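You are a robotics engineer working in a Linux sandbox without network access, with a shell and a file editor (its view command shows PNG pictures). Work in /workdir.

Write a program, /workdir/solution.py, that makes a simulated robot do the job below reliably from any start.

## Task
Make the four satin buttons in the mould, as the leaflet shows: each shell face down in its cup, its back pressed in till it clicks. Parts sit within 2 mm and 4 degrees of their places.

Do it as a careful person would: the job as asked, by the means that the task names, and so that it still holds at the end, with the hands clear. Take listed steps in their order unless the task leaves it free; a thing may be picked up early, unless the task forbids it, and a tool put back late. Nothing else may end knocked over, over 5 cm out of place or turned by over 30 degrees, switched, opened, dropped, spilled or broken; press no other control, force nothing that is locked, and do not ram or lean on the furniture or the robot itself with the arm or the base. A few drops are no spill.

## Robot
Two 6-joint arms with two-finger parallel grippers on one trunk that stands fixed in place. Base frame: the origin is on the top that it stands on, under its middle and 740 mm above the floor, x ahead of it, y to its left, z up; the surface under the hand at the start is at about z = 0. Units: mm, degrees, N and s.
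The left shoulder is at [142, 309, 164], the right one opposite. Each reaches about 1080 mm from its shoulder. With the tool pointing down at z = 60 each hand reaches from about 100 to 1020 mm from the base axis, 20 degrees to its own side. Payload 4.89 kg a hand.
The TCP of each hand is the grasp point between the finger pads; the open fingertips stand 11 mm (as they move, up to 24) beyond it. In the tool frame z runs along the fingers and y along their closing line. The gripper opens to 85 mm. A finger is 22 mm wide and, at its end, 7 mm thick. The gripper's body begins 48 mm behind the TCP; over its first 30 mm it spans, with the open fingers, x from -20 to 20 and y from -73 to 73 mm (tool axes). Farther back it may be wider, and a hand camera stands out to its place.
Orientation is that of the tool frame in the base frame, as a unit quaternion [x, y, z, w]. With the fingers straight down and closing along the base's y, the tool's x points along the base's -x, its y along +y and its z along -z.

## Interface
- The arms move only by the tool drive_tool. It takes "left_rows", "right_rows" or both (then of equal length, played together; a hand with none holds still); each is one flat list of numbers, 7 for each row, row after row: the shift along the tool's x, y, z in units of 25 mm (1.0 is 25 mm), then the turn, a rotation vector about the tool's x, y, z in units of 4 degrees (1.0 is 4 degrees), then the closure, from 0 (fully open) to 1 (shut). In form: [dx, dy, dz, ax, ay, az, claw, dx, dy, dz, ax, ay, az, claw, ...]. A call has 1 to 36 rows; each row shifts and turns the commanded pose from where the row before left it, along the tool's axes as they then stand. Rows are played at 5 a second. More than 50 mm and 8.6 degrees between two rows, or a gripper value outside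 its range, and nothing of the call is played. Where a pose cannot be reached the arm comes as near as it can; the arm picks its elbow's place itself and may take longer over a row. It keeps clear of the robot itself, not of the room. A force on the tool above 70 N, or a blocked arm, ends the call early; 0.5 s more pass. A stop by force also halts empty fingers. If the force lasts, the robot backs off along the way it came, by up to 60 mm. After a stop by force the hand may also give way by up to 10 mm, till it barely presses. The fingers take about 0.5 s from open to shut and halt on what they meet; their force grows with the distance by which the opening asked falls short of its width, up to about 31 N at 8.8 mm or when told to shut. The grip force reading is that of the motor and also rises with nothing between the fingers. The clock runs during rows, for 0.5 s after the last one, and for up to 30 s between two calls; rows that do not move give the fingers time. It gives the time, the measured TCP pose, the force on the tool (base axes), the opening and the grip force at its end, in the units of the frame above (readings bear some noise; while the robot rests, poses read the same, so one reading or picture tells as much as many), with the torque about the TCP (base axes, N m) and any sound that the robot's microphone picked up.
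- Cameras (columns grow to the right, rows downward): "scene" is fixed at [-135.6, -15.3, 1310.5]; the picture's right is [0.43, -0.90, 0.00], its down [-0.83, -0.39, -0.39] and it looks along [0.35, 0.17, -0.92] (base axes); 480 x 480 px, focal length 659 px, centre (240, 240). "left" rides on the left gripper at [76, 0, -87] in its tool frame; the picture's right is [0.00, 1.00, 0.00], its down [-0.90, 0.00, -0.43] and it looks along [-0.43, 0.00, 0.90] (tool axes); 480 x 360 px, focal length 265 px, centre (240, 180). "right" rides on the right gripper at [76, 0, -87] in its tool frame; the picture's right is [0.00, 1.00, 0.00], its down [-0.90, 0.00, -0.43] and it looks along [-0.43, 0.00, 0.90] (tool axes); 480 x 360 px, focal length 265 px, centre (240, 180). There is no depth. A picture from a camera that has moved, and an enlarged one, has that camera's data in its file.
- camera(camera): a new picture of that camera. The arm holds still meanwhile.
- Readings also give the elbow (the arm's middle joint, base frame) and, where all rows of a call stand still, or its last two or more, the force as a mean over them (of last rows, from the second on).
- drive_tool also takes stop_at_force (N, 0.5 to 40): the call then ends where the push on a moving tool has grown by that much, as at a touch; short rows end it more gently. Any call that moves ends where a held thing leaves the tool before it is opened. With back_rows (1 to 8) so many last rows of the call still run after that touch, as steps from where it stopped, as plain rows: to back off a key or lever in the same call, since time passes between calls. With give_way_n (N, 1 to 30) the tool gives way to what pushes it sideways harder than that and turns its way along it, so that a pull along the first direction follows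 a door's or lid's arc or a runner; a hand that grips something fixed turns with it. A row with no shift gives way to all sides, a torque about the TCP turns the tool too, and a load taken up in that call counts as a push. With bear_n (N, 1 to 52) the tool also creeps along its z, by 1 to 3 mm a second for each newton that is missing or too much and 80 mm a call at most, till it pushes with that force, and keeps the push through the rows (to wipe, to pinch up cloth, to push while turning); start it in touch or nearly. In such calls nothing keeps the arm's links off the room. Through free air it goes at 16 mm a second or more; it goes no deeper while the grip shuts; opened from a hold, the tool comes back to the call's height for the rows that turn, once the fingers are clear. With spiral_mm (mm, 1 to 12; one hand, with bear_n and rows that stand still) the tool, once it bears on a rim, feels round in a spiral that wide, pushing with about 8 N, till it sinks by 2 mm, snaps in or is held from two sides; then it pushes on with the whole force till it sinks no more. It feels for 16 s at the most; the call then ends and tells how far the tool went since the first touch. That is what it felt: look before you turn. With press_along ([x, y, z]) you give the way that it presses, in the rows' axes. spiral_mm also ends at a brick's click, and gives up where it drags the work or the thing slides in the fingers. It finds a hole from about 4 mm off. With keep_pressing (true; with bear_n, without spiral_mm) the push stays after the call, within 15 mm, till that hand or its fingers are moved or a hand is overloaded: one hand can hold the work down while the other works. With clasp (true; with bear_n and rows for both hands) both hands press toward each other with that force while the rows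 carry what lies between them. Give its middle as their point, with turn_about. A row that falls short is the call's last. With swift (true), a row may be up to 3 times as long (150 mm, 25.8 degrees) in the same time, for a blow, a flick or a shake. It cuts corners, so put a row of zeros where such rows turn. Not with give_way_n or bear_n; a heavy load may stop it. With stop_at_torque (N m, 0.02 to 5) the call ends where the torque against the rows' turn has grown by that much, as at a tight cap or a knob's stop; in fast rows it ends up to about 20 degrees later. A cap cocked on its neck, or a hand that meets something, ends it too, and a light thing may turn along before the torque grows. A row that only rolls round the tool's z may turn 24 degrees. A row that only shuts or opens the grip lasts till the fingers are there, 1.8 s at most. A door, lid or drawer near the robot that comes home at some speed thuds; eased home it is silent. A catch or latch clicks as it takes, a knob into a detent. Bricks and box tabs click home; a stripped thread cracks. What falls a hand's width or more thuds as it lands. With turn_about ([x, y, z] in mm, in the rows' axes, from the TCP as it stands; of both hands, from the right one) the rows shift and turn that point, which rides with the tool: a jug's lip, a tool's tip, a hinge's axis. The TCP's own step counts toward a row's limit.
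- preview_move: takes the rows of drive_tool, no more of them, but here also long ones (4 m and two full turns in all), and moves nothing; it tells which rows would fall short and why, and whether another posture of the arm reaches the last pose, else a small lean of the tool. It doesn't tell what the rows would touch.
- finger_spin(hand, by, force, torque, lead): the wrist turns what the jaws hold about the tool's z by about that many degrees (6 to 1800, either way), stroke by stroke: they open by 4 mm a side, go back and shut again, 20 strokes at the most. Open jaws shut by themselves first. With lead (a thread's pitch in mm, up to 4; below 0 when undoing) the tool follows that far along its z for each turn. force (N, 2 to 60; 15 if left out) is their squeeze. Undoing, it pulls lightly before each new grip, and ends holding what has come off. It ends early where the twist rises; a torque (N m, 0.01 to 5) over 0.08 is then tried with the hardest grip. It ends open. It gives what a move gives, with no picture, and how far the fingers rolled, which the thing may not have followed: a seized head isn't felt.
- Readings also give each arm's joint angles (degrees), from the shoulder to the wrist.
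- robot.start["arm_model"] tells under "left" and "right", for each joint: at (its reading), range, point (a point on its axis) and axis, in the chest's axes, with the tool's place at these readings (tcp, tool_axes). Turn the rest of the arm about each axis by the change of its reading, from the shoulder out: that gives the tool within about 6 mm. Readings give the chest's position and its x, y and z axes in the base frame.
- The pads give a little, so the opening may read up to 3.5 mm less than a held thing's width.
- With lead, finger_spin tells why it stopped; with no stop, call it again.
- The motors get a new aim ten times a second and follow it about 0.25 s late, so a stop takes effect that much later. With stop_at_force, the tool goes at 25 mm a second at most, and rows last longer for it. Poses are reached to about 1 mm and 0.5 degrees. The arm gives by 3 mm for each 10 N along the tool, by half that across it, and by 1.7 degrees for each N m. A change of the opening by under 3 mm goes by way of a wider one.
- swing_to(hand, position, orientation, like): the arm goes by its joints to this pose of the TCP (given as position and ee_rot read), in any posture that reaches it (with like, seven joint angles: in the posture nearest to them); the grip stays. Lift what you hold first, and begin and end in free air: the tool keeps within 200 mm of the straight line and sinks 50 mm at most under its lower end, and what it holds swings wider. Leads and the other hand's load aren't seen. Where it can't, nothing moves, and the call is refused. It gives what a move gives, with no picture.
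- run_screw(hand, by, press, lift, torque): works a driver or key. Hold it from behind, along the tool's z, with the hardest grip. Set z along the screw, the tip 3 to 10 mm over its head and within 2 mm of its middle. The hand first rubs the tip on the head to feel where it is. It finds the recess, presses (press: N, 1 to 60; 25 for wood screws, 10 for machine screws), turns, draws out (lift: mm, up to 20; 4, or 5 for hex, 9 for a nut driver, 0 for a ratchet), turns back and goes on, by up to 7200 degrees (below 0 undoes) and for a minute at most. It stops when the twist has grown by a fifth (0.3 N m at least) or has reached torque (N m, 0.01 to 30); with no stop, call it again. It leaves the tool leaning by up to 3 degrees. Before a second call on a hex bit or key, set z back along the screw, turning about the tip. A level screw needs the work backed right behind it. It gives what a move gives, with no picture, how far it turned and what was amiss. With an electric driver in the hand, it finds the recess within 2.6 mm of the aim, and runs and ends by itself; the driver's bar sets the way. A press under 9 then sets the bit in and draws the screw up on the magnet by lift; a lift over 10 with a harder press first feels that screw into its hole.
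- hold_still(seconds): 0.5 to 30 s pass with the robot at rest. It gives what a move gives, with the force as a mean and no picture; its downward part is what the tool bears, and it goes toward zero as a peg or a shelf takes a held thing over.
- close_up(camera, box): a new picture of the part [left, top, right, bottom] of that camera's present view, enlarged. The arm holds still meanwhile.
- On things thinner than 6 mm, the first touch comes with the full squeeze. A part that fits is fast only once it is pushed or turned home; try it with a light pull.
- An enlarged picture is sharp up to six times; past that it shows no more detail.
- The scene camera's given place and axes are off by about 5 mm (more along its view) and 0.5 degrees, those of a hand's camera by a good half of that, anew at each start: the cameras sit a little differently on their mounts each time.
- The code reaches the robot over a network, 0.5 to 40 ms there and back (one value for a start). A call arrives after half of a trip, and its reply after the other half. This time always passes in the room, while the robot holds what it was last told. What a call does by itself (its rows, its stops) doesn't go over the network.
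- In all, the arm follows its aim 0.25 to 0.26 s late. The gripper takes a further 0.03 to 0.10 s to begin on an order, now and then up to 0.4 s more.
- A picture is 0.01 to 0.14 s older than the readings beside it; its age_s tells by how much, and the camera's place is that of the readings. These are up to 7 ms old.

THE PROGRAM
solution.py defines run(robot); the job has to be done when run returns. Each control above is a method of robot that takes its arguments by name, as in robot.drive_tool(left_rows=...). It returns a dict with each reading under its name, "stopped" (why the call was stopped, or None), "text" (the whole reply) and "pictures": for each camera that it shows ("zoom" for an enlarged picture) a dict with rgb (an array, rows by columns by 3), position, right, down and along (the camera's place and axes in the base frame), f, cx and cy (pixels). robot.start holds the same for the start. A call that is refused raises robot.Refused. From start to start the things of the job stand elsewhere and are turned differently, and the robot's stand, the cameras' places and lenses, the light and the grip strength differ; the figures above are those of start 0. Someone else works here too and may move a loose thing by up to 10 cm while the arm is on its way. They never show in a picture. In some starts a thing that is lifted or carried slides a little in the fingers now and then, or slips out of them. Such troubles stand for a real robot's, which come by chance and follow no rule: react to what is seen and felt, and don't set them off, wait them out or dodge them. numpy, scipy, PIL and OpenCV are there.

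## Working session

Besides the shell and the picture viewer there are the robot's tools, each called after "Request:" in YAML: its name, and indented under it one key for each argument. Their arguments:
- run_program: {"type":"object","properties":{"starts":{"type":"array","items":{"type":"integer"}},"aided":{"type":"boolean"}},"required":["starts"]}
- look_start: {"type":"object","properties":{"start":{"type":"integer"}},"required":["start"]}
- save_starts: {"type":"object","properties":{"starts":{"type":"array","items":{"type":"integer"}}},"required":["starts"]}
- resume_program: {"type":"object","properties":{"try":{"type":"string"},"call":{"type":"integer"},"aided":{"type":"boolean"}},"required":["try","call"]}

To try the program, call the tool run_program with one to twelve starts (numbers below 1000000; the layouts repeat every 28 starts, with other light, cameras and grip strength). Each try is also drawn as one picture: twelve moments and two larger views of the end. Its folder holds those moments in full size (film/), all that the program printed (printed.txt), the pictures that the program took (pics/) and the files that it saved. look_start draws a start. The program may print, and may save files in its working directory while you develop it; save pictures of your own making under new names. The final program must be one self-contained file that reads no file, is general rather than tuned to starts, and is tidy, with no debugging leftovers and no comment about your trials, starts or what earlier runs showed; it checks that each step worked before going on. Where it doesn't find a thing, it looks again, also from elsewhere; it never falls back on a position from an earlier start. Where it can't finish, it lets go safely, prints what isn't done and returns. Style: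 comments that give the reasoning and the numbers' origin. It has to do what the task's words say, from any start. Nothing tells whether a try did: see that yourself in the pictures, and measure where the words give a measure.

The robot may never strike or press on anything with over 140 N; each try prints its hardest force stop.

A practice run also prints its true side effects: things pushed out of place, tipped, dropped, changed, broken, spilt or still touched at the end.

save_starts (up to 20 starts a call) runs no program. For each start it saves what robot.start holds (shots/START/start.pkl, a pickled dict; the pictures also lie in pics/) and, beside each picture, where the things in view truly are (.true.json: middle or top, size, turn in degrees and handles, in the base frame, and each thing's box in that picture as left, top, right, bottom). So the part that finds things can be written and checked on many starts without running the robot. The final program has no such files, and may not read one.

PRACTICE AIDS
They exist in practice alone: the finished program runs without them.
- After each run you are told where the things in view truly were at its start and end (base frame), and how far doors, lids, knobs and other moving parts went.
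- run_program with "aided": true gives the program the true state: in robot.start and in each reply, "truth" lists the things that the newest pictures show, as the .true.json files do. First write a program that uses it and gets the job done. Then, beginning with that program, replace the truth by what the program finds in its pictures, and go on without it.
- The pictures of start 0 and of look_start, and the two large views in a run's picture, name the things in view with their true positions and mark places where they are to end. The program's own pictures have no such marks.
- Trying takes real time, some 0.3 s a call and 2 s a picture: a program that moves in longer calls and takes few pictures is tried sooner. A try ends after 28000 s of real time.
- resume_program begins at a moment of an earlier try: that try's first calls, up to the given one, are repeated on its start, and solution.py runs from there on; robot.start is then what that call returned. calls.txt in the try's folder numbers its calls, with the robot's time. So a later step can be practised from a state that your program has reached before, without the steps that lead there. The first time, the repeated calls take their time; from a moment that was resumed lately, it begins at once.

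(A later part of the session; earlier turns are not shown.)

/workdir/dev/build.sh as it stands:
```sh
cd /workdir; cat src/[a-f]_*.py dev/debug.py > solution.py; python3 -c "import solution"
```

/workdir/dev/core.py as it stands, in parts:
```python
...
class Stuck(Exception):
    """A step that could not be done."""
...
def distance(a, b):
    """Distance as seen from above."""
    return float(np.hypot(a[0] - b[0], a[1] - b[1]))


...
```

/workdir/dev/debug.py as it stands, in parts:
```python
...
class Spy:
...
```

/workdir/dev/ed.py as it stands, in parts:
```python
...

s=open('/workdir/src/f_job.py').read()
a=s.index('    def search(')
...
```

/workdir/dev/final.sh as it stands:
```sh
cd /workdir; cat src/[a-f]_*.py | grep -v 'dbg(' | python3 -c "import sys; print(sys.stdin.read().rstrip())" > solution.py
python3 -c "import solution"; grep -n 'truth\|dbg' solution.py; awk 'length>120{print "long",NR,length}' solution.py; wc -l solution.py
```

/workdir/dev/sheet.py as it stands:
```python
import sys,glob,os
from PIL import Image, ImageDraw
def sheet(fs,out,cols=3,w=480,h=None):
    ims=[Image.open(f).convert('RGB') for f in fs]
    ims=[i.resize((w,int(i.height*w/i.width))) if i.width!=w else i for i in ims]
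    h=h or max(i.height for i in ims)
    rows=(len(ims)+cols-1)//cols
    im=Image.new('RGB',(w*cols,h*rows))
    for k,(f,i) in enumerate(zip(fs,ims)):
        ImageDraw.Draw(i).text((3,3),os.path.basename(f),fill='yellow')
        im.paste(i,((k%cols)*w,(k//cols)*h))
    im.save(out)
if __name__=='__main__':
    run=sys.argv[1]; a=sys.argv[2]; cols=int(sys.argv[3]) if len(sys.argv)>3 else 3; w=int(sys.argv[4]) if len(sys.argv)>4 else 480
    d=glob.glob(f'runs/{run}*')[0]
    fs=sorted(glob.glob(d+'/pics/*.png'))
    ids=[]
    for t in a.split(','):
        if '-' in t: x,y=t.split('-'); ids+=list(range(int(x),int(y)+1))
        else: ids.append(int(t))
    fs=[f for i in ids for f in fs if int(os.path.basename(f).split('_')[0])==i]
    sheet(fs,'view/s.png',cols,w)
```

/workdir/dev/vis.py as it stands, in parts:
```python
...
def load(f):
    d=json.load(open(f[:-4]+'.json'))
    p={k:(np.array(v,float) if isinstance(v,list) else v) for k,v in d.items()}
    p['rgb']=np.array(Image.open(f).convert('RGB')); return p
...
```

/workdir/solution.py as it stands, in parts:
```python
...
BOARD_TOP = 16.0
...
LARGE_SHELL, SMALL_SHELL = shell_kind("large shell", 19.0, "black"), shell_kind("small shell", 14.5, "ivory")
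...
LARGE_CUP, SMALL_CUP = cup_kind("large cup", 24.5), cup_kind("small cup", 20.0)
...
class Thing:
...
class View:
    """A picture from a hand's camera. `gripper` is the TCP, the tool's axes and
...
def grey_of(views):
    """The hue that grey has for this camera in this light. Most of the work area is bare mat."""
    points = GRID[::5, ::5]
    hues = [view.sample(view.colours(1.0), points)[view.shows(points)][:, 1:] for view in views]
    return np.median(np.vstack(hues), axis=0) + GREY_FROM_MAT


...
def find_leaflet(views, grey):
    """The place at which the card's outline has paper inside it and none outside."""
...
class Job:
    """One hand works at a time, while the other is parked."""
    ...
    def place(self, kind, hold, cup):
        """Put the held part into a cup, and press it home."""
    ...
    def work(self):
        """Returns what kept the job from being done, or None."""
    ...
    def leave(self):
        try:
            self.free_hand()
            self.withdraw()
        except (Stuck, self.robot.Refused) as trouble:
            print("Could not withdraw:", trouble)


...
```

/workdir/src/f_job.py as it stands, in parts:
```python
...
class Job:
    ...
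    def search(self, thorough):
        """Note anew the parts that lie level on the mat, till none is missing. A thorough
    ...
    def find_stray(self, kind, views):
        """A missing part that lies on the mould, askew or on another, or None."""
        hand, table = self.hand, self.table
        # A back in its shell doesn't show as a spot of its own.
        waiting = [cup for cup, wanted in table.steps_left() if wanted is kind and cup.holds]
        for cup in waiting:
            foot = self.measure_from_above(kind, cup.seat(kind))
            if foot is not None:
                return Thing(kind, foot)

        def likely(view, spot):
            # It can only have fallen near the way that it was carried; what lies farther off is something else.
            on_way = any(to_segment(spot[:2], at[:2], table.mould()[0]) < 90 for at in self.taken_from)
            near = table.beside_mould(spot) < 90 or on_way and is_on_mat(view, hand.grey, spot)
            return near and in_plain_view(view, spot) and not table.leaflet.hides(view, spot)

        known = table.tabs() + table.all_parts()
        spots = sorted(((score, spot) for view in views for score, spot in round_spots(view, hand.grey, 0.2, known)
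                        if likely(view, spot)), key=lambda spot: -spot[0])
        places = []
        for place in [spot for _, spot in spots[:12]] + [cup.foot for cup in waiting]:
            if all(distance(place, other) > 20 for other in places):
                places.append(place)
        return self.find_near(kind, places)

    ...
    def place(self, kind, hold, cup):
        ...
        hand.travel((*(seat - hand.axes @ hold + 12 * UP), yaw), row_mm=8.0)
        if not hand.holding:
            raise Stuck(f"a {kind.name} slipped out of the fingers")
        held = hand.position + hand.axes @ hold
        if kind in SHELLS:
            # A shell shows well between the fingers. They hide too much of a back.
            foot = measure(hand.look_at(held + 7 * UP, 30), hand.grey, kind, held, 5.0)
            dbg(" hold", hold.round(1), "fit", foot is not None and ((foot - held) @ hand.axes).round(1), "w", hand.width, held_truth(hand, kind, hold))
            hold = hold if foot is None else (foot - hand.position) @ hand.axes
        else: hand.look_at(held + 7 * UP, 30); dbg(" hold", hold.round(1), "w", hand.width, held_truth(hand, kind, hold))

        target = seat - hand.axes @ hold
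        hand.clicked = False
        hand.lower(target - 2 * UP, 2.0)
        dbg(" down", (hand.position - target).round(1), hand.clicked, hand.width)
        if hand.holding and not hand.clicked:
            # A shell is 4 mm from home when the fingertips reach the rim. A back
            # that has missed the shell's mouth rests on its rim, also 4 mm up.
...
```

```bash
cd /workdir; cp final_v2.py solution.py; for s in 311 313; do echo == $s; grep -n -B7 -A14 TROUBLE runs/061_start$s/log.txt | cut -c1-330; done; grep -n -B4 -A2 "left the tool" runs/061_start311/moves.txt | cut -c1-250
```

```text
== 311
7-[35] spot False 0.92 [ 388. -104.] ('small back', array([ 388. , -102.8,    0. ])) [('smalln back', [388.0, -103.0, 7.0], 0)]
8-[36] spot False 0.9 [248. 200.] ('small shell', array([248. , 196.4,   0. ])) [('small shell', [247.0, 196.0, 6.0], 0)]
9-[37] spot False 0.88 [276. 284.] ('small back', array([276.4, 284.6,   0. ])) [('smalln back', [275.0, 284.0, 7.0], 0)]
10-[37] pick large shell [146.8  91.6   0. ]
11-[39]  approach right 89
12-[40]  seen ('large shell', array([146. ,  90.7,   0. ])) [('large shell', [146.0, 91.0, 6.0], 0)]
13-[42]  seen ('large shell', array([145.6,  90.4,   0. ])) [('large shell', [146.0, 91.0, 6.0], 0)]
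14:[50] TROUBLE the right hand's move was stopped in row 5 (right hand): the held thing left the tool [145.8  89.8  62.   89.4] 33.7 []
15-[55] spot False 0.94 [ 436. -182.] ('large back', array([ 436.4, -181.6,    0. ])) [('largen back', [436.0, -182.0, 7.0], 0)]
16-[56] spot False 0.93 [ 230. -108.] ('large shell', array([ 229.9, -107.4,    0. ])) [('large shell', [229.0, -108.0, 6.0], 0)]
17-[57] spot False 0.92 [100.  -6.] ('small shell', array([102.4,  -7.2,   0. ])) [('small shell', [102.0, -8.0, 6.0], 0)]
18-[58] spot False 0.91 [ 388. -104.] ('small back', array([ 388.1, -102.5,    0. ])) [('smalln back', [388.0, -103.0, 7.0], 0)]
19-[59] spot False 0.9 [248. 200.] ('small shell', array([248. , 196.9,   0. ])) [('small shell', [247.0, 196.0, 6.0], 0)]
20-[60] spot False 0.74 [310. -54.] None []
21-[64] spot False 0.94 [376.  40.] ('large back', array([376. ,  39.6,   0. ])) [('largen back', [376.0, 39.0, 7.0], 0)]
22-[65] spot False 0.92 [276. 284.] ('small back', array([275.9, 284.7,   0. ])) [('smalln back', [275.0, 284.0, 7.0], 0)]
23-[66] spot False 0.92 [146.  90.] ('large shell', array([146.,  90.,   0.])) [('large shell', [145.0, 89.0, 6.0], 0)]
24-[66] pick large shell [ 229.9 -107.4    0. ]
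25-[68]  approach right 87
26-[69]  seen ('large shell', array([ 229.5, -108.6,    0. ])) [('large shell', [229.0, -108.0, 6.0], 0)]
27-[71]  seen ('large shell', array([ 229.3, -108.8,    0. ])) [('large shell', [229.0, -108.0, 6.0], 0)]
28-[79]  approach right 90
--
57-[180]  down [ 1.3 -0.5  4.3] False 28.9
58-[189]  flat small shell 0.1 False 1.7
59-[191]  placed [ 1.  -0.3] [('small shell', [310.0, -16.0, 24.0], 0)]
60-[191] pick large back [ 436.4 -181.6    0. ]
61-[193]  approach right 135
62-[194]  seen ('large back', array([ 436.3, -181.9,    0. ])) [('largen back', [436.0, -182.0, 7.0], 0)]
63-[196]  seen ('large back', array([ 436.3, -181.8,    0. ])) [('largen back', [436.0, -182.0, 7.0], 0)]
64:[204] TROUBLE the right hand's move was stopped in row 5 (right hand): the held thing left the tool [ 435.  -181.6   66.2  134.7] 0.0 []
65-[209] spot False 0.95 [ 436. -182.] ('large back', array([ 436.4, -181.9,    0. ])) [('largen back', [436.0, -182.0, 7.0], 0)]
66-[210] spot False 0.93 [376.  38.] ('large back', array([376.8,  39.8,   0. ])) [('largen back', [376.0, 39.0, 7.0], 0)]
67-[211] spot False 0.91 [ 388. -104.] ('small back', array([ 388.1, -102.7,    0. ])) [('smalln back', [388.0, -103.0, 7.0], 0)]
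68-[212] spot False 0.74 [310. -54.] None []
69-[216] spot False 0.68 [ 18. 288.] None []
70-[220] spot False 0.92 [274. 284.] ('small back', array([275.3, 284.3,   0. ])) [('smalln back', [275.0, 284.0, 7.0], 0)]
71-[220] pick large back [ 436.4 -181.9    0. ]
72-[222]  approach right 93
73-[223]  seen ('large back', array([ 436.2, -182. ,    0. ])) [('largen back', [436.0, -182.0, 7.0], 0)]
74-[225]  seen ('large back', array([ 436.2, -182.1,    0. ])) [('largen back', [436.0, -182.0, 7.0], 0)]
75-[233]  approach right 90
76-[235]  hold [ 0.3  0.  29.5] w 12.0 ('true', [-0.6, 0.4, 0.2], 0)
77-[242]  down [-0.1 -0.3  0.3] True 12.0
78-[243]  pressed [-0.   0.  -1.2] True
== 313
33-[130]  approach left -130
34-[132]  hold [-0.6 -0.  26.3] fit [-5.  -0.6  0. ] w 28.2 ('true', [-0.0, 0.3, -10.2], 1)
35-[138]  down [-0.1  0.4  3.4] False 28.2
36-[147]  flat small shell 2.6 False 1.7
37-[148]  flat small shell 2.7 False 1.1
38-[149]  flat small shell 2.4 False 2.4
39-[151]  placed [1.2 1.8] [('small shell', [311.0, 40.0, 25.0], 8)]
40:[152] TROUBLE a small shell does not lie flat in its place [ 309.5   37.9   76.2 -129.8] 16.7 [('large shell', [310.0, 96.0, 24.0], 0), ('large shell', [310.0, 161.0, 24.0], 0), ('small shell', [311.0, 40.0, 25.0], 8)]
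41-[156] spot False 0.94 [416. 232.] ('small shell', array([415.3, 234. ,   0. ])) [('small shell', [417.0, 234.0, 6.0], 0)]
42-[157] spot False 0.93 [338. 286.] ('small back', array([339.4, 285.3,   0. ])) [('smalln back', [340.0, 285.0, 7.0], 0)]
43-[158] spot False 0.93 [234. 220.] ('large back', array([234.5, 219.5,   0. ])) [('largen back', [236.0, 218.0, 7.0], 0)]
44-[159] spot False 0.7 [308. 206.] None []
45-[163] spot False 0.93 [208. -20.] ('small back', array([206.7, -21. ,   0. ])) [('smalln back', [208.0, -22.0, 7.0], 0)]
46-[164] spot False 0.93 [224. 118.] ('large back', array([222.8, 117.1,   0. ])) [('largen back', [223.0, 116.0, 7.0], 0)]
47-[165] spot False 0.68 [310. 204.] None []
48-[169] spot False 0.72 [310. -54.] None []
49-[173] spot False 0.7 [308. -54.] None []
50-[177] spot False 0.71 [308. 204.] None []
51-[182] spot False 0.77 [312. -54.] None []
52-[185] match small shell [318.  48.  26.] (0.7974624037742615, array([311.61538462,  39.61538462,  26.        ]))
53-[188] match small shell [312.  40.  26.] (0.7638241648674011, array([312.        ,  39.23076923,  26.        ]))
54-[188] settle small shell [312.   39.2  26. ] [('small shell', [311.0, 40.0, 25.0], 8)]
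45-45 drive_tool 3 [146.0, 90.2, 30.0] [-0.7, -0.4, -0.5] 45.9 0.1 49.2 []
46-46 drive_tool 3 [146.1, 90.4, 27.0] [0.2, 0.3, 0.9] 45.9 0.0 50.3 []
47-47 drive_tool 3 [146.1, 90.4, 24.4] [0.4, 0.3, 0.7] 45.9 0.0 51.5 []
48-48 drive_tool 3 [146.1, 90.4, 24.4] [0.3, -0.1, -0.3] 38.1 7.5 52.8 []
49:49 drive_tool 5 [145.8, 89.8, 62.0] [0.4, -0.3, -0.3] 33.7 0.1 55.0 ['stopped in row 5 (right hand): the held thing left the tool; the commanded pose is now the measured one']
50-50 camera 0 None None None None None ['taken']
51-51 drive_tool 3 [145.6, 89.9, 75.9] [-0.5, 0.0, 0.1] 33.7 0.2 56.2 []
--
199-199 drive_tool 3 [436.4, -181.7, 34.7] [-0.5, -0.6, 0.0] 19.8 0.0 204.1 []
200-200 drive_tool 3 [435.8, -181.0, 30.8] [-0.4, -0.2, -0.6] 19.8 0.1 205.2 []
201-201 drive_tool 3 [436.0, -182.2, 29.1] [0.7, 0.2, -0.7] 19.8 0.2 206.3 []
202-202 drive_tool 3 [436.0, -182.2, 29.2] [0.2, 0.5, 0.4] 11.6 23.3 207.6 []
203:203 drive_tool 5 [435.0, -181.6, 66.2] [0.1, -0.1, 0.2] 0.0 18.5 209.5 ['stopped in row 5 (right hand): the held thing left the tool; the commanded pose is now the measured one']
204-204 camera 0 None None None None None ['taken']
205-205 drive_tool 3 [436.1, -182.6, 75.9] [1.4, 0.3, -0.5] 0.0 18.8 210.7 []
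```

```bash
cd /workdir; python3 - <<'E'
import sys; sys.path.insert(0,'dev')
from sheet import sheet
d='runs/058_start311/pics/'
sheet([d+x+'.png' for x in ['188_zoom','191_zoom','206_right','207_zoom','208_zoom','209_zoom','259_zoom','261_zoom','277_right','278_zoom','279_zoom','280_zoom']],'view/s.png',4,360)
E
```

```text
(no output)
```

View /workdir/view/s.png

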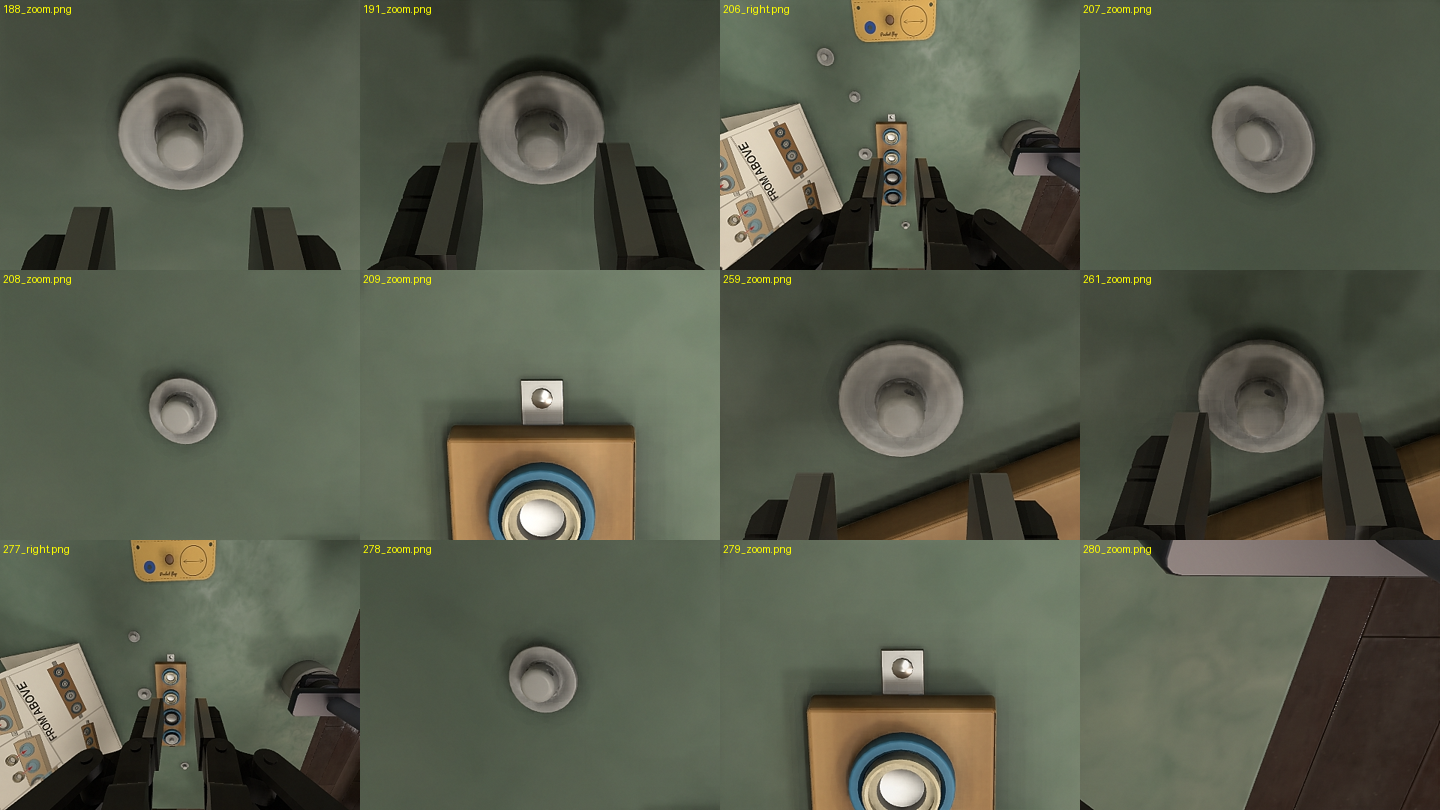

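```bash
cd /workdir; python3 - <<'E'
import glob,re,numpy as np
rows=[]
for f in sorted(glob.glob('runs/*/log.txt')):
    n=int(f.split('/')[1][:3])
    if n<25: continue
    L=open(f).read().splitlines()
    for i,l in enumerate(L):
        if ' hold ' in l:
            t=re.search(r"'true', \[(.*?)\], (\S+)\)",l)
            fit=re.search(r"fit (False|\[.*?\])",l)
            tv=np.array([float(x) for x in t.group(1).split(',')]) if t else None
            fv=None
            if fit and fit.group(1)!='False': fv=np.array([float(x) for x in fit.group(1)[1:-1].split()])
            rows.append((f,i,bool(fit),fv,tv,l,L[i+1:i+6]))
sh=[r for r in rows if r[2]]
print(len(rows),'holds',len(sh),'shells; fit none',sum(r[3] is None for r in sh))
m=np.array([np.linalg.norm(r[3]) for r in sh if r[3] is not None]); print(np.percentile(m,[50,90,99,100]),(m>2).sum(),(m>2.5).sum())
for r in rows:
    if (r[4] is not None and np.linalg.norm(r[4])>2) or (r[2] and (r[3] is None or np.linalg.norm(r[3])>2)):
        print(r[0],r[5][:130]); 
        for x in r[6][:4]: print('       ',x[:120])
E
```

```text
446 holds 234 shells; fit none 5
[0.31622777 0.72801099 2.34998962 5.03587132] 4 2
runs/028_start83/log.txt [146]  hold [-0.2  0.  24.6] fit [-2.2 -0.  -0. ] w 37.6 ('true', [-0.7, -0.0, -3.0], 1)
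        [151]  down [-0.2 -0.1  4.3] False 37.6
        [159]  flat large shell -0.1 False 1.0
        [161]  placed [ 1.2 -1.4] [('large shell', [310.0, 160.0, 24.0], 0)]
        [161] pick large shell [223.7  72.8   0. ]
runs/029_start85/log.txt [737]  hold [ 0.1 -0.  30.1] w 11.6 ('true', [-0.6, -0.3, 2.9], 1)
        [742]  down [-0.2  0.   3.1] True 11.6
        [743]  pressed [ 0.8 -0.4 -1.7] True
        [751]  flat large back 0.1 True 4.4
        [753]  placed [ 0.5 -0.1] [('large shell', [310.0, 210.0, 24.0], 0), ('largen back', [310.0, 210.0, 32.0], 0)]
runs/030_start92/log.txt [82]  hold [ 0.1 -0.  24.8] fit False w 37.6 ('true', [-0.5, -0.0, -1.4], 5)
        [87]  down [-0.1 -0.6  4. ] False 37.6
        [95]  flat large shell -0.0 False 1.6
        [97]  placed [ 0.8 -1. ] [('large shell', [310.0, 260.0, 24.0], 0)]
        [97] pick large shell [204.6 458.9   0. ]
runs/030_start93/log.txt [83]  hold [ 0.1 -0.  25.7] fit [ 1.6 -0.  -0. ] w 36.7 ('true', [-0.5, -0.5, 2.4], 0)
        [86]  down [-0.3 -0.3  5.6] False 36.7
        [94]  flat large shell 1.0 False 0.3
        [95]  flat large shell -0.0 False 2.2
        [97]  placed [ 0.2 -0.8] [('large shell', [310.0, 96.0, 24.0], 0)]
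runs/030_start95/log.txt [139]  hold [ 0.4 -0.  27.5] fit [-1.5 -0.1  0. ] w 28.9 ('true', [-0.9, 0.2, -2.1], 0)
        [145]  down [0.1 0.1 2. ] False 28.9
        [153]  flat small shell -0.1 False 1.4
        [155]  placed [-0. -1.] [('small shell', [310.0, 38.0, 24.0], 0)]
        [155] pick small shell [ 92.9 166.9   0. ]
runs/032_start83/log.txt [1150]  hold [ 0.2  0.  29.5] w 11.7 ('true', [-0.5, -0.4, 1.9], 0)
        [1151]  down [ 0.3 -0.2 15. ] False 11.7
        [1152] TROUBLE a small back did not go into its place [310.7  38.   69.5  -1.6] 11.7 [('large shell', [310.0, 160.0, 24.
        [1158]  approach right 0
        [1176]  set down [225.22915294  34.03088699   0.        ] [('smalln back', [226.0, 33.0, 7.0], 0)]
runs/032_start88/log.txt [526]  hold [-0.5 -0.  26.1] fit False w 29.9 ('true', [0.7, 0.1, -2.0], 9)
        [531]  down [0.3 0.3 3.8] False 29.9
        [539]  flat small shell 0.0 False 0.6
        [541]  placed [0.6 1.3] [('small shell', [310.0, 38.0, 24.0], 0)]
        [542] TROUBLE no small shell was found [310.1  37.2  75.3 -93.7] 17.5 [('large shell', [310.0, 160.0, 24.0], 0), ('large
runs/034_start101/log.txt [53]  hold [-0.8  0.  24.9] fit [-2.4 -0.2 -0. ] w 37.8 ('true', [-1.3, 0.1, -2.1], 4)
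        [57]  down [-0.1  0.7  4. ] False 37.8
        [65]  flat large shell -0.0 False 1.0
        [67]  placed [-0.  -1.3] [('large shell', [310.0, 160.0, 24.0], 0)]
        [67] pick large shell [387.7 123.5   0. ]
runs/034_start104/log.txt [88]  hold [-0.4  0.  25. ] fit [-1.1  0.1 -0. ] w 37.5 ('true', [-1.4, -0.1, -1.5], 3)
        [92]  down [-0.6  0.3  3.9] False 37.5
        [100]  flat large shell -0.1 False 1.5
        [102]  placed [-0.6 -0.7] [('large shell', [310.0, 96.0, 24.0], 0)]
        [102] pick small shell [197.9 174.5   0. ]
runs/034_start105/log.txt [278]  hold [-0.4  0.  29.9] w 11.5 ('true', [-0.6, 0.2, 2.4], 0)
        [285]  down [ 0.  -0.3  1.8] True 11.5
        [286]  pressed [ 0.5  0.6 -1.4] True
        [294]  flat small back 0.1 True 3.0
        [296]  placed [ 0.  -0.2] [('small shell', [310.0, 34.0, 24.0], 0), ('smalln back', [310.0, 34.0, 32.0], 0)]
runs/034_start107/log.txt [302]  hold [-0.9  0.  29.9] w 11.5 ('true', [-0.9, -0.3, 1.8], 0)
        [309]  down [ 0.3 -0.1  1.3] True 11.5
        [310]  pressed [0.5 0.2 1.2] True
        [319]  flat small back 0.3 True 1.5
        [321]  placed [-0.   0.2] [('small shell', [310.0, -16.0, 24.0], 0), ('smalln back', [310.0, -16.0, 32.0], 0)]
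runs/034_start109/log.txt [85]  hold [ 0.2 -0.  24.8] fit [-2.6 -0.2 -0. ] w 37.3 ('true', [-0.8, 0.1, -3.2], 0)
        [90]  down [0.4 0.6 4. ] False 37.3
        [99]  flat large shell 0.1 False 1.1
        [101]  placed [-0.  -0.5] [('large shell', [310.0, 96.0, 24.0], 0)]
        [101] pick small shell [ 158.7 -129.5    0. ]
runs/037_start100/log.txt [107]  hold [-0.4 -0.  25.1] fit [-1.7  0.3 -0. ] w 37.8 ('true', [-1.1, -0.0, -2.8], 3)
        [112]  down [-0.2  0.2  3.7] False 37.8
        [120]  flat large shell -0.1 False 0.7
        [122]  placed [-0.3 -0.7] [('large shell', [260.0, 146.0, 24.0], 0)]
        [122] pick small shell [ 263.2 -111.2    0. ]
runs/051_start142/log.txt [116]  hold [ 0.5 -0.  25.9] fit [-1.5 -0.1  0. ] w 28.8 ('true', [-0.3, 0.0, -2.9], 0)
        [121]  down [ 0.3 -0.1  3.9] False 28.8
        [130]  flat small shell 0.0 False 0.9
        [132]  placed [-0.1 -1.4] [('small shell', [310.0, 38.0, 24.0], 0)]
        [132] pick small shell [371.8  69.2   0. ]
runs/052_start117/log.txt [874]  hold [-0.3 -0.  25.9] fit False w 28.9 ('true', [-1.2, 0.1, -1.4], 5)
        [878]  down [0.3 0.4 3.8] False 28.9
        [886]  flat small shell 0.3 False 1.8
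        [888]  placed False [('small shell', [310.0, -16.0, 24.0], 0), ('smalln back', [310.0, -16.0, 32.0], 0)]
        [889] TROUBLE a small shell does not lie flat in its place [ 311.2  -16.1   75.7 -128.9] 16.9 [('large shell', [310.0, 1
runs/061_start300/log.txt [118]  hold [-0.5  0.  26.2] fit [-1.7  0.2  0. ] w 28.6 ('true', [-0.9, 0.6, -1.8], 1)
        [123]  down [0.6 0.2 3.5] False 28.6
        [131]  flat small shell -0.2 False 0.5
        [133]  placed [-0.8 -0.4] [('small shell', [310.0, 38.0, 24.0], 0)]
        [133] pick small shell [131.2 135.2   0. ]
runs/061_start300/log.txt [150]  hold [ 0.3 -0.  25.9] fit False w 28.9 ('true', [-0.6, 0.1, -1.8], 7)
        [155]  down [ 0.1 -0.4  3.7] False 28.9
        [165]  flat small shell 0.0 False 0.7
        [167]  placed [-0.9 -0.3] [('small shell', [310.0, -16.0, 24.0], 0)]
        [167] pick large back [207.1 -47.6   0. ]
runs/061_start313/log.txt [51]  hold [ 0.4  0.  25.6] fit False w 36.8 ('true', [-1.1, -0.0, 4.2], 0)
        [56]  down [ 0.  -0.2  5.3] False 36.8
        [66]  flat large shell -0.2 False 2.4
        [68]  placed [ 0.1 -0.7] [('large shell', [310.0, 161.0, 24.0], 0)]
        [68] pick large shell [385.8  75.9   0. ]
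runs/061_start313/log.txt [132]  hold [-0.6 -0.  26.3] fit [-5.  -0.6  0. ] w 28.2 ('true', [-0.0, 0.3, -10.2], 1)
        [138]  down [-0.1  0.4  3.4] False 28.2
        [147]  flat small shell 2.6 False 1.7
        [148]  flat small shell 2.7 False 1.1
        [149]  flat small shell 2.4 False 2.4
```

```bash
cd /workdir; rm -rf src_v4; cp -r src src_v4; python3 - <<'E'
p='src/f_job.py'; s=open(p).read()
old="""            hold = hold if foot is None else (foot - hand.position) @ hand.axes
"""
new="""            if foot is not None:
                # The camera looks at it aslant, so a slide along the fingers passes for one half as long
                # across them. Past 3.5 mm that doubt is too much for the cup, and it has to be taken anew.
                if distance(foot, held) > 3.5:
                    raise Stuck(f"a {kind.name} has slid in the fingers")
                hold = (foot - hand.position) @ hand.axes
"""
assert s.count(old)==1
open(p,'w').write(s.replace(old,new))
E
sh dev/build.sh; sed -n '/def place/,/target = seat/p' src/f_job.py
```

```text
    def place(self, kind, hold, cup):
        """Put the held part into a cup, and press it home."""
        seat = cup.seat(kind)
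        z = self.table.highest() + 8 + hold[2]
        self.hand.rise(z)
        hand, yaw = self.approach([self.hand], seat, lambda yaw: CUP_RIM, kind.width + 8, z)
        # From 12 mm up even a part that has slid in the fingers is clear of the rim.
        hand.travel((*(seat - hand.axes @ hold + 12 * UP), yaw), row_mm=8.0)
        if not hand.holding:
            raise Stuck(f"a {kind.name} slipped out of the fingers")
        held = hand.position + hand.axes @ hold
        if kind in SHELLS:
            # A shell shows well between the fingers. They hide too much of a back.
            foot = measure(hand.look_at(held + 7 * UP, 30), hand.grey, kind, held, 5.0)
            dbg(" hold", hold.round(1), "fit", foot is not None and ((foot - held) @ hand.axes).round(1), "w", hand.width, held_truth(hand, kind, hold))
            if foot is not None:
                # The camera looks at it aslant, so a slide along the fingers passes for one half as long
                # across them. Past 3.5 mm that doubt is too much for the cup, and it has to be taken anew.
                if distance(foot, held) > 3.5:
                    raise Stuck(f"a {kind.name} has slid in the fingers")
                hold = (foot - hand.position) @ hand.axes
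        else: hand.look_at(held + 7 * UP, 30); dbg(" hold", hold.round(1), "w", hand.width, held_truth(hand, kind, hold))

        target = seat - hand.axes @ hold
```

Request:
run_program:
  starts: [313]
  aided: true

```text
start 313: the program ran to its end; ended at 414 s after 359 calls; force stops 0; side effects: none; picture: runs/062_start313/film.png
truly, at the start (base frame, mm): large satin button shell middle [386.0, 77.0, 6.0], turned 55.0 degrees; large satin button shell middle [141.0, -76.0, 6.0], turned 47.0 degrees; small satin button shell middle [474.0, 282.0, 6.0], turned 142.0 degrees; small satin button shell middle [417.0, 234.0, 6.0], turned 36.0 degrees; large button back middle [223.0, 116.0, 7.0], turned 11.0 degrees; large button back middle [236.0, 218.0, 7.0], turned -152.0 degrees; small button back middle [208.0, -22.0, 7.0], turned 117.0 degrees; small button back middle [340.0, 285.0, 7.0], turned 96.0 degrees; leaflet middle [534.0, -29.0, 133.0], turned -88.0 degrees; gold cuff button middle [595.0, 585.0, 6.0], turned 90.0 degrees; black ostrich plume middle [526.0, 622.0, 6.0], turned 179.0 degrees; black ostrich plume middle [448.0, 622.0, 6.0], turned -178.0 degrees; white ostrich plume middle [378.0, 622.0, 6.0], turned 177.0 degrees
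truly, at the end (base frame, mm): large satin button shell middle [310.0, 96.0, 24.0], turned 61.0 degrees; large satin button shell middle [310.0, 160.0, 24.0], turned 46.0 degrees; small satin button shell middle [310.0, 38.0, 24.0], turned 164.0 degrees; small satin button shell middle [310.0, -15.0, 24.0], turned 38.0 degrees; large button back middle [310.0, 160.0, 32.0], turned 13.0 degrees; large button back middle [310.0, 96.0, 32.0], turned -155.0 degrees; small button back middle [310.0, 38.0, 32.0], turned 119.0 degrees; small button back middle [310.0, -15.0, 32.0], turned 94.0 degrees; leaflet middle [624.0, -635.0, 133.0], turned -90.0 degrees; cloth weight middle [480.0, -515.0, 15.0], turned 90.0 degrees; cloth weight middle [480.0, -440.0, 15.0], turned 90.0 degrees; cloth weight middle [480.0, -590.0, 15.0], turned 90.0 degrees; cloth weight middle [480.0, -365.0, 15.0], turned 90.0 degrees; leaflet middle [534.0, -29.0, 133.0], turned -88.0 degrees
Four buttons are made.
```

```bash
cd /workdir; grep calibrated runs/061_start313/log.txt | cut -c1-200; sed -n 128,133p runs/061_start313/moves.txt | cut -c1-140; cat > dev/slid.py <<'E'


def run(robot):
    import pickle
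    st = pickle.load(open("/workdir/shots/0/start.pkl", "rb"))
    now = robot.hold_still(seconds=0.5)
    pics = {k: robot.camera(camera=k)["pictures"][k] for k in ("left", "right")}

    class R:
        start, Refused = {**st, **now, "pictures": pics}, robot.Refused
        def __getattr__(self, name): return getattr(robot, name)
    job = Job(Spy(R()))
    recs = []
    with open("/workdir/runs/061_start313/views.pkl", "rb") as f:
        while True:
            try: recs.append(pickle.load(f))
            except EOFError: break
    recs = [r for r in recs if r[0] <= 132]
    for hand in job.hands:
        r = [r for r in recs if r[1] == hand.name][-1]
        hand.mount, hand.grey, hand.calibrated = r[3], r[4], True
    views = [View({**r[6], "rgb": cv2.imdecode(r[7], 1)}, r[2], r[3]) for r in recs[:3]]
    job.table.leaflet = find_leaflet(views, grey_of(views))
    line = [l for l in open("/workdir/runs/061_start313/log.txt") if "calibrated" in l][1]
    job.table.cups = [Thing(k, np.append(c, BOARD_TOP)) for k, c in zip((LARGE_CUP, LARGE_CUP, SMALL_CUP, SMALL_CUP), eval(line[line.index("[["):]))]
    for cup in job.table.cups[:2]:
        cup.holds.append(LARGE_SHELL)
    job.hand = job.hands[1]
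    job.hand.opening = SMALL_SHELL.grip
    try:
        job.place(SMALL_SHELL, np.array([-0.6, 0, 26.3]), job.table.cups[2])
    except Stuck as trouble:
        print("Trouble:", trouble)
    print(job.work())
    job.leave()
E
cat src/[a-f]_*.py dev/debug.py dev/slid.py > solution.py; python3 -c "import solution"
```

```text
[25] calibrated 16 0.07 [ 2.2200e+00 -3.4370e+01 -1.1254e+02  8.0000e-02  2.0000e-01  9.0000e-02] [[309.9, 160.5], [309.9, 96.3], [309.9, 38.1], [309.9, -16.0]]
[115] calibrated 16 0.11 [ 1.0800e+00 -3.2120e+01 -1.1298e+02  3.8000e-01 -3.0000e-02 -3.0000e-02] [[310.5, 160.6], [310.1, 96.2], [309.9, 38.0], [309.4, -16.1]]
128 drive_tool 5 [475.0, 282.2, 63.2] [0.6, 0.4, -0.2] 28.8 14.8 145.7 []
129 preview_move 3 None None None None None ['every row is in reach']
130 drive_tool 13 [307.4, 36.3, 62.7] [0.5, -0.2, 0.0] 28.2 14.7 148.9 []
131 drive_tool 3 [309.1, 38.7, 55.6] [-0.2, 0.4, -0.2] 28.2 13.9 150.0 []
132 close_up 0 None None None None None ['3.02 times; it has an f, cx and cy of its own']
133 drive_tool 4 [312.0, 40.4, 54.1] [0.1, -0.4, -0.5] 28.2 14.5 151.4 []
```

Request:
resume_program:
  try: "061_start313"
  call: 131
  aided: true

```text
start 313: the program ran to its end; ended at 411 s after 241 calls; force stops 0; side effects: none; picture: runs/063_start313/film.png
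truly, at the start (base frame, mm): large satin button shell middle [386.0, 77.0, 6.0], turned 55.0 degrees; large satin button shell middle [141.0, -76.0, 6.0], turned 47.0 degrees; small satin button shell middle [474.0, 282.0, 6.0], turned 142.0 degrees; small satin button shell middle [417.0, 234.0, 6.0], turned 36.0 degrees; large button back middle [223.0, 116.0, 7.0], turned 11.0 degrees; large button back middle [236.0, 218.0, 7.0], turned -152.0 degrees; small button back middle [208.0, -22.0, 7.0], turned 117.0 degrees; small button back middle [340.0, 285.0, 7.0], turned 96.0 degrees; leaflet middle [534.0, -29.0, 133.0], turned -88.0 degrees; gold cuff button middle [595.0, 585.0, 6.0], turned 90.0 degrees; black ostrich plume middle [526.0, 622.0, 6.0], turned 179.0 degrees; black ostrich plume middle [448.0, 622.0, 6.0], turned -178.0 degrees; white ostrich plume middle [378.0, 622.0, 6.0], turned 177.0 degrees
truly, at the end (base frame, mm): large satin button shell middle [310.0, 96.0, 24.0], turned 69.0 degrees; large satin button shell middle [310.0, 160.0, 24.0], turned 46.0 degrees; small satin button shell middle [310.0, 38.0, 24.0], turned 165.0 degrees; small satin button shell middle [310.0, -16.0, 24.0], turned 34.0 degrees; large button back middle [310.0, 96.0, 32.0], turned 12.0 degrees; large button back middle [310.0, 160.0, 32.0], turned -152.0 degrees; small button back middle [310.0, -16.0, 32.0], turned 112.0 degrees; small button back middle [310.0, 38.0, 32.0], turned 100.0 degrees; leaflet middle [624.0, -635.0, 133.0], turned -90.0 degrees; cloth weight middle [480.0, -515.0, 15.0], turned 90.0 degrees; cloth weight middle [480.0, -440.0, 15.0], turned 90.0 degrees; cloth weight middle [480.0, -590.0, 15.0], turned 90.0 degrees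; leaflet middle [534.0, -29.0, 133.0], turned -88.0 degrees; cloth weight middle [480.0, -365.0, 15.0], turned 90.0 degrees
None
```

```bash
cd /workdir; cat runs/063_start313/printed.txt; head -16 runs/063_start313/log.txt | cut -c1-220; cmp solution.py final_v2.py | head -1
```

```text
None
[3]  approach left -130
[5]  hold [-0.6  0.  26.3] fit False w 28.4 ('true', [0.5, -0.0, -10.3], 1)
[10]  down [ 0.  -0.   3.5] False 28.4
[18]  flat small shell 0.0 False 0.9
[20]  placed [0.1 0.7] [('small shell', [310.0, 38.0, 24.0], 0)]
[24] spot False 0.93 [416. 232.] ('small shell', array([415.4, 234.3,   0. ])) [('small shell', [417.0, 234.0, 6.0], 0)]
[25] spot False 0.93 [340. 286.] ('small back', array([339.6, 285.6,   0. ])) [('smalln back', [340.0, 285.0, 7.0], 0)]
[26] spot False 0.92 [234. 220.] ('large back', array([234.7, 219.8,   0. ])) [('largen back', [236.0, 218.0, 7.0], 0)]
[27] spot False 0.69 [310. 206.] None []
[31] spot False 0.93 [224. 118.] ('large back', array([222.9, 117.2,   0. ])) [('largen back', [223.0, 116.0, 7.0], 0)]
[32] spot False 0.93 [208. -20.] ('small back', array([206.8, -20.8,   0. ])) [('smalln back', [208.0, -22.0, 7.0], 0)]
[32] pick small shell [415.4 234.3   0. ]
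[34]  approach left -92
[35]  seen ('small shell', array([416.4, 234.6,   0. ])) [('small shell', [417.0, 234.0, 6.0], 0)]
[37]  seen ('small shell', array([416.3, 234.6,   0. ])) [('small shell', [417.0, 234.0, 6.0], 0)]
[45]  approach left -93
solution.py final_v2.py differ: byte 23693, line 482
```

```bash
cd /workdir; python3 - <<'E'
s=open('dev/slid.py').read()
s=s.replace("    try:\n        job.place(","    global measure\n    plain = measure\n    measure = lambda view, grey, kind, guess, search: guess + (5, 0, 0)\n    try:\n        job.place(").replace("    print(job.work())","    measure = plain\n    print(job.work())")
open('dev/slid2.py','w').write(s)
E
cat src/[a-f]_*.py dev/debug.py dev/slid2.py > solution.py; python3 -c "import solution"
```

```text
(no output)
```

Request:
resume_program:
  try: "061_start313"
  call: 131
  aided: true

```text
start 313: the program ran to its end; ended at 455 s after 285 calls; force stops 0; side effects: none; picture: runs/064_start313/film.png
truly, at the start (base frame, mm): large satin button shell middle [386.0, 77.0, 6.0], turned 55.0 degrees; large satin button shell middle [141.0, -76.0, 6.0], turned 47.0 degrees; small satin button shell middle [474.0, 282.0, 6.0], turned 142.0 degrees; small satin button shell middle [417.0, 234.0, 6.0], turned 36.0 degrees; large button back middle [223.0, 116.0, 7.0], turned 11.0 degrees; large button back middle [236.0, 218.0, 7.0], turned -152.0 degrees; small button back middle [208.0, -22.0, 7.0], turned 117.0 degrees; small button back middle [340.0, 285.0, 7.0], turned 96.0 degrees; leaflet middle [534.0, -29.0, 133.0], turned -88.0 degrees; gold cuff button middle [595.0, 585.0, 6.0], turned 90.0 degrees; black ostrich plume middle [526.0, 622.0, 6.0], turned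 179.0 degrees; black ostrich plume middle [448.0, 622.0, 6.0], turned -178.0 degrees; white ostrich plume middle [378.0, 622.0, 6.0], turned 177.0 degrees
truly, at the end (base frame, mm): large satin button shell middle [310.0, 96.0, 24.0], turned 69.0 degrees; large satin button shell middle [310.0, 160.0, 24.0], turned 46.0 degrees; small satin button shell middle [310.0, -15.0, 24.0], turned 162.0 degrees; small satin button shell middle [310.0, 38.0, 24.0], turned 34.0 degrees; large button back middle [310.0, 96.0, 32.0], turned 11.0 degrees; large button back middle [310.0, 160.0, 32.0], turned -150.0 degrees; small button back middle [310.0, -15.0, 32.0], turned 114.0 degrees; small button back middle [310.0, 38.0, 32.0], turned 97.0 degrees; leaflet middle [624.0, -635.0, 133.0], turned -90.0 degrees; cloth weight middle [480.0, -515.0, 15.0], turned 90.0 degrees; cloth weight middle [480.0, -440.0, 15.0], turned 90.0 degrees; cloth weight middle [480.0, -590.0, 15.0], turned 90.0 degrees; cloth weight middle [480.0, -365.0, 15.0], turned 90.0 degrees; leaflet middle [534.0, -29.0, 133.0], turned -88.0 degrees
Trouble: a small shell has slid in the fingers
None
```

```bash
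cd /workdir; d=$(ls -d runs/064*); head -14 $d/log.txt | cut -c1-200; sh dev/final.sh; cp solution.py final_v3.py; diff final_v2.py final_v3.py
```

```text
[3]  approach left -130
[5]  hold [-0.6  0.  26.3] fit [3.2 3.8 0. ] w 28.4 ('true', [0.0, 0.3, -9.9], 1)
[11]  approach left -132
[31]  set down [224.7166487   35.02986664   0.        ] [('small shell', [225.0, 35.0, 6.0], 0)]
[35] spot False 0.94 [416. 232.] ('small shell', array([415.3, 234.3,   0. ])) [('small shell', [417.0, 234.0, 6.0], 0)]
[36] spot False 0.93 [340. 286.] ('small back', array([339.5, 285.6,   0. ])) [('smalln back', [340.0, 285.0, 7.0], 0)]
[37] spot False 0.93 [234. 220.] ('large back', array([234.6, 219.8,   0. ])) [('largen back', [236.0, 218.0, 7.0], 0)]
[38] spot False 0.69 [308. 206.] None []
[42] spot False 0.94 [224.  36.] ('small shell', array([224.2,  36.1,   0. ])) [('small shell', [225.0, 35.0, 6.0], 0)]
[43] spot False 0.94 [224. 118.] ('large back', array([223. , 117.3,   0. ])) [('largen back', [223.0, 116.0, 7.0], 0)]
[44] spot False 0.93 [208. -20.] ('small back', array([206.8, -20.8,   0. ])) [('smalln back', [208.0, -22.0, 7.0], 0)]
[44] pick small shell [415.3 234.3   0. ]
[46]  approach left -92
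[47]  seen ('small shell', array([416.2, 234.6,   0. ])) [('small shell', [417.0, 234.0, 6.0], 0)]
1319 solution.py
1116c1116,1121
<             hold = hold if foot is None else (foot - hand.position) @ hand.axes
---
>             if foot is not None:
>                 # The camera looks at it aslant, so a slide along the fingers passes for one half as long
>                 # across them. Past 3.5 mm that doubt is too much for the cup, and it has to be taken anew.
>                 if distance(foot, held) > 3.5:
>                     raise Stuck(f"a {kind.name} has slid in the fingers")
>                 hold = (foot - hand.position) @ hand.axes
```

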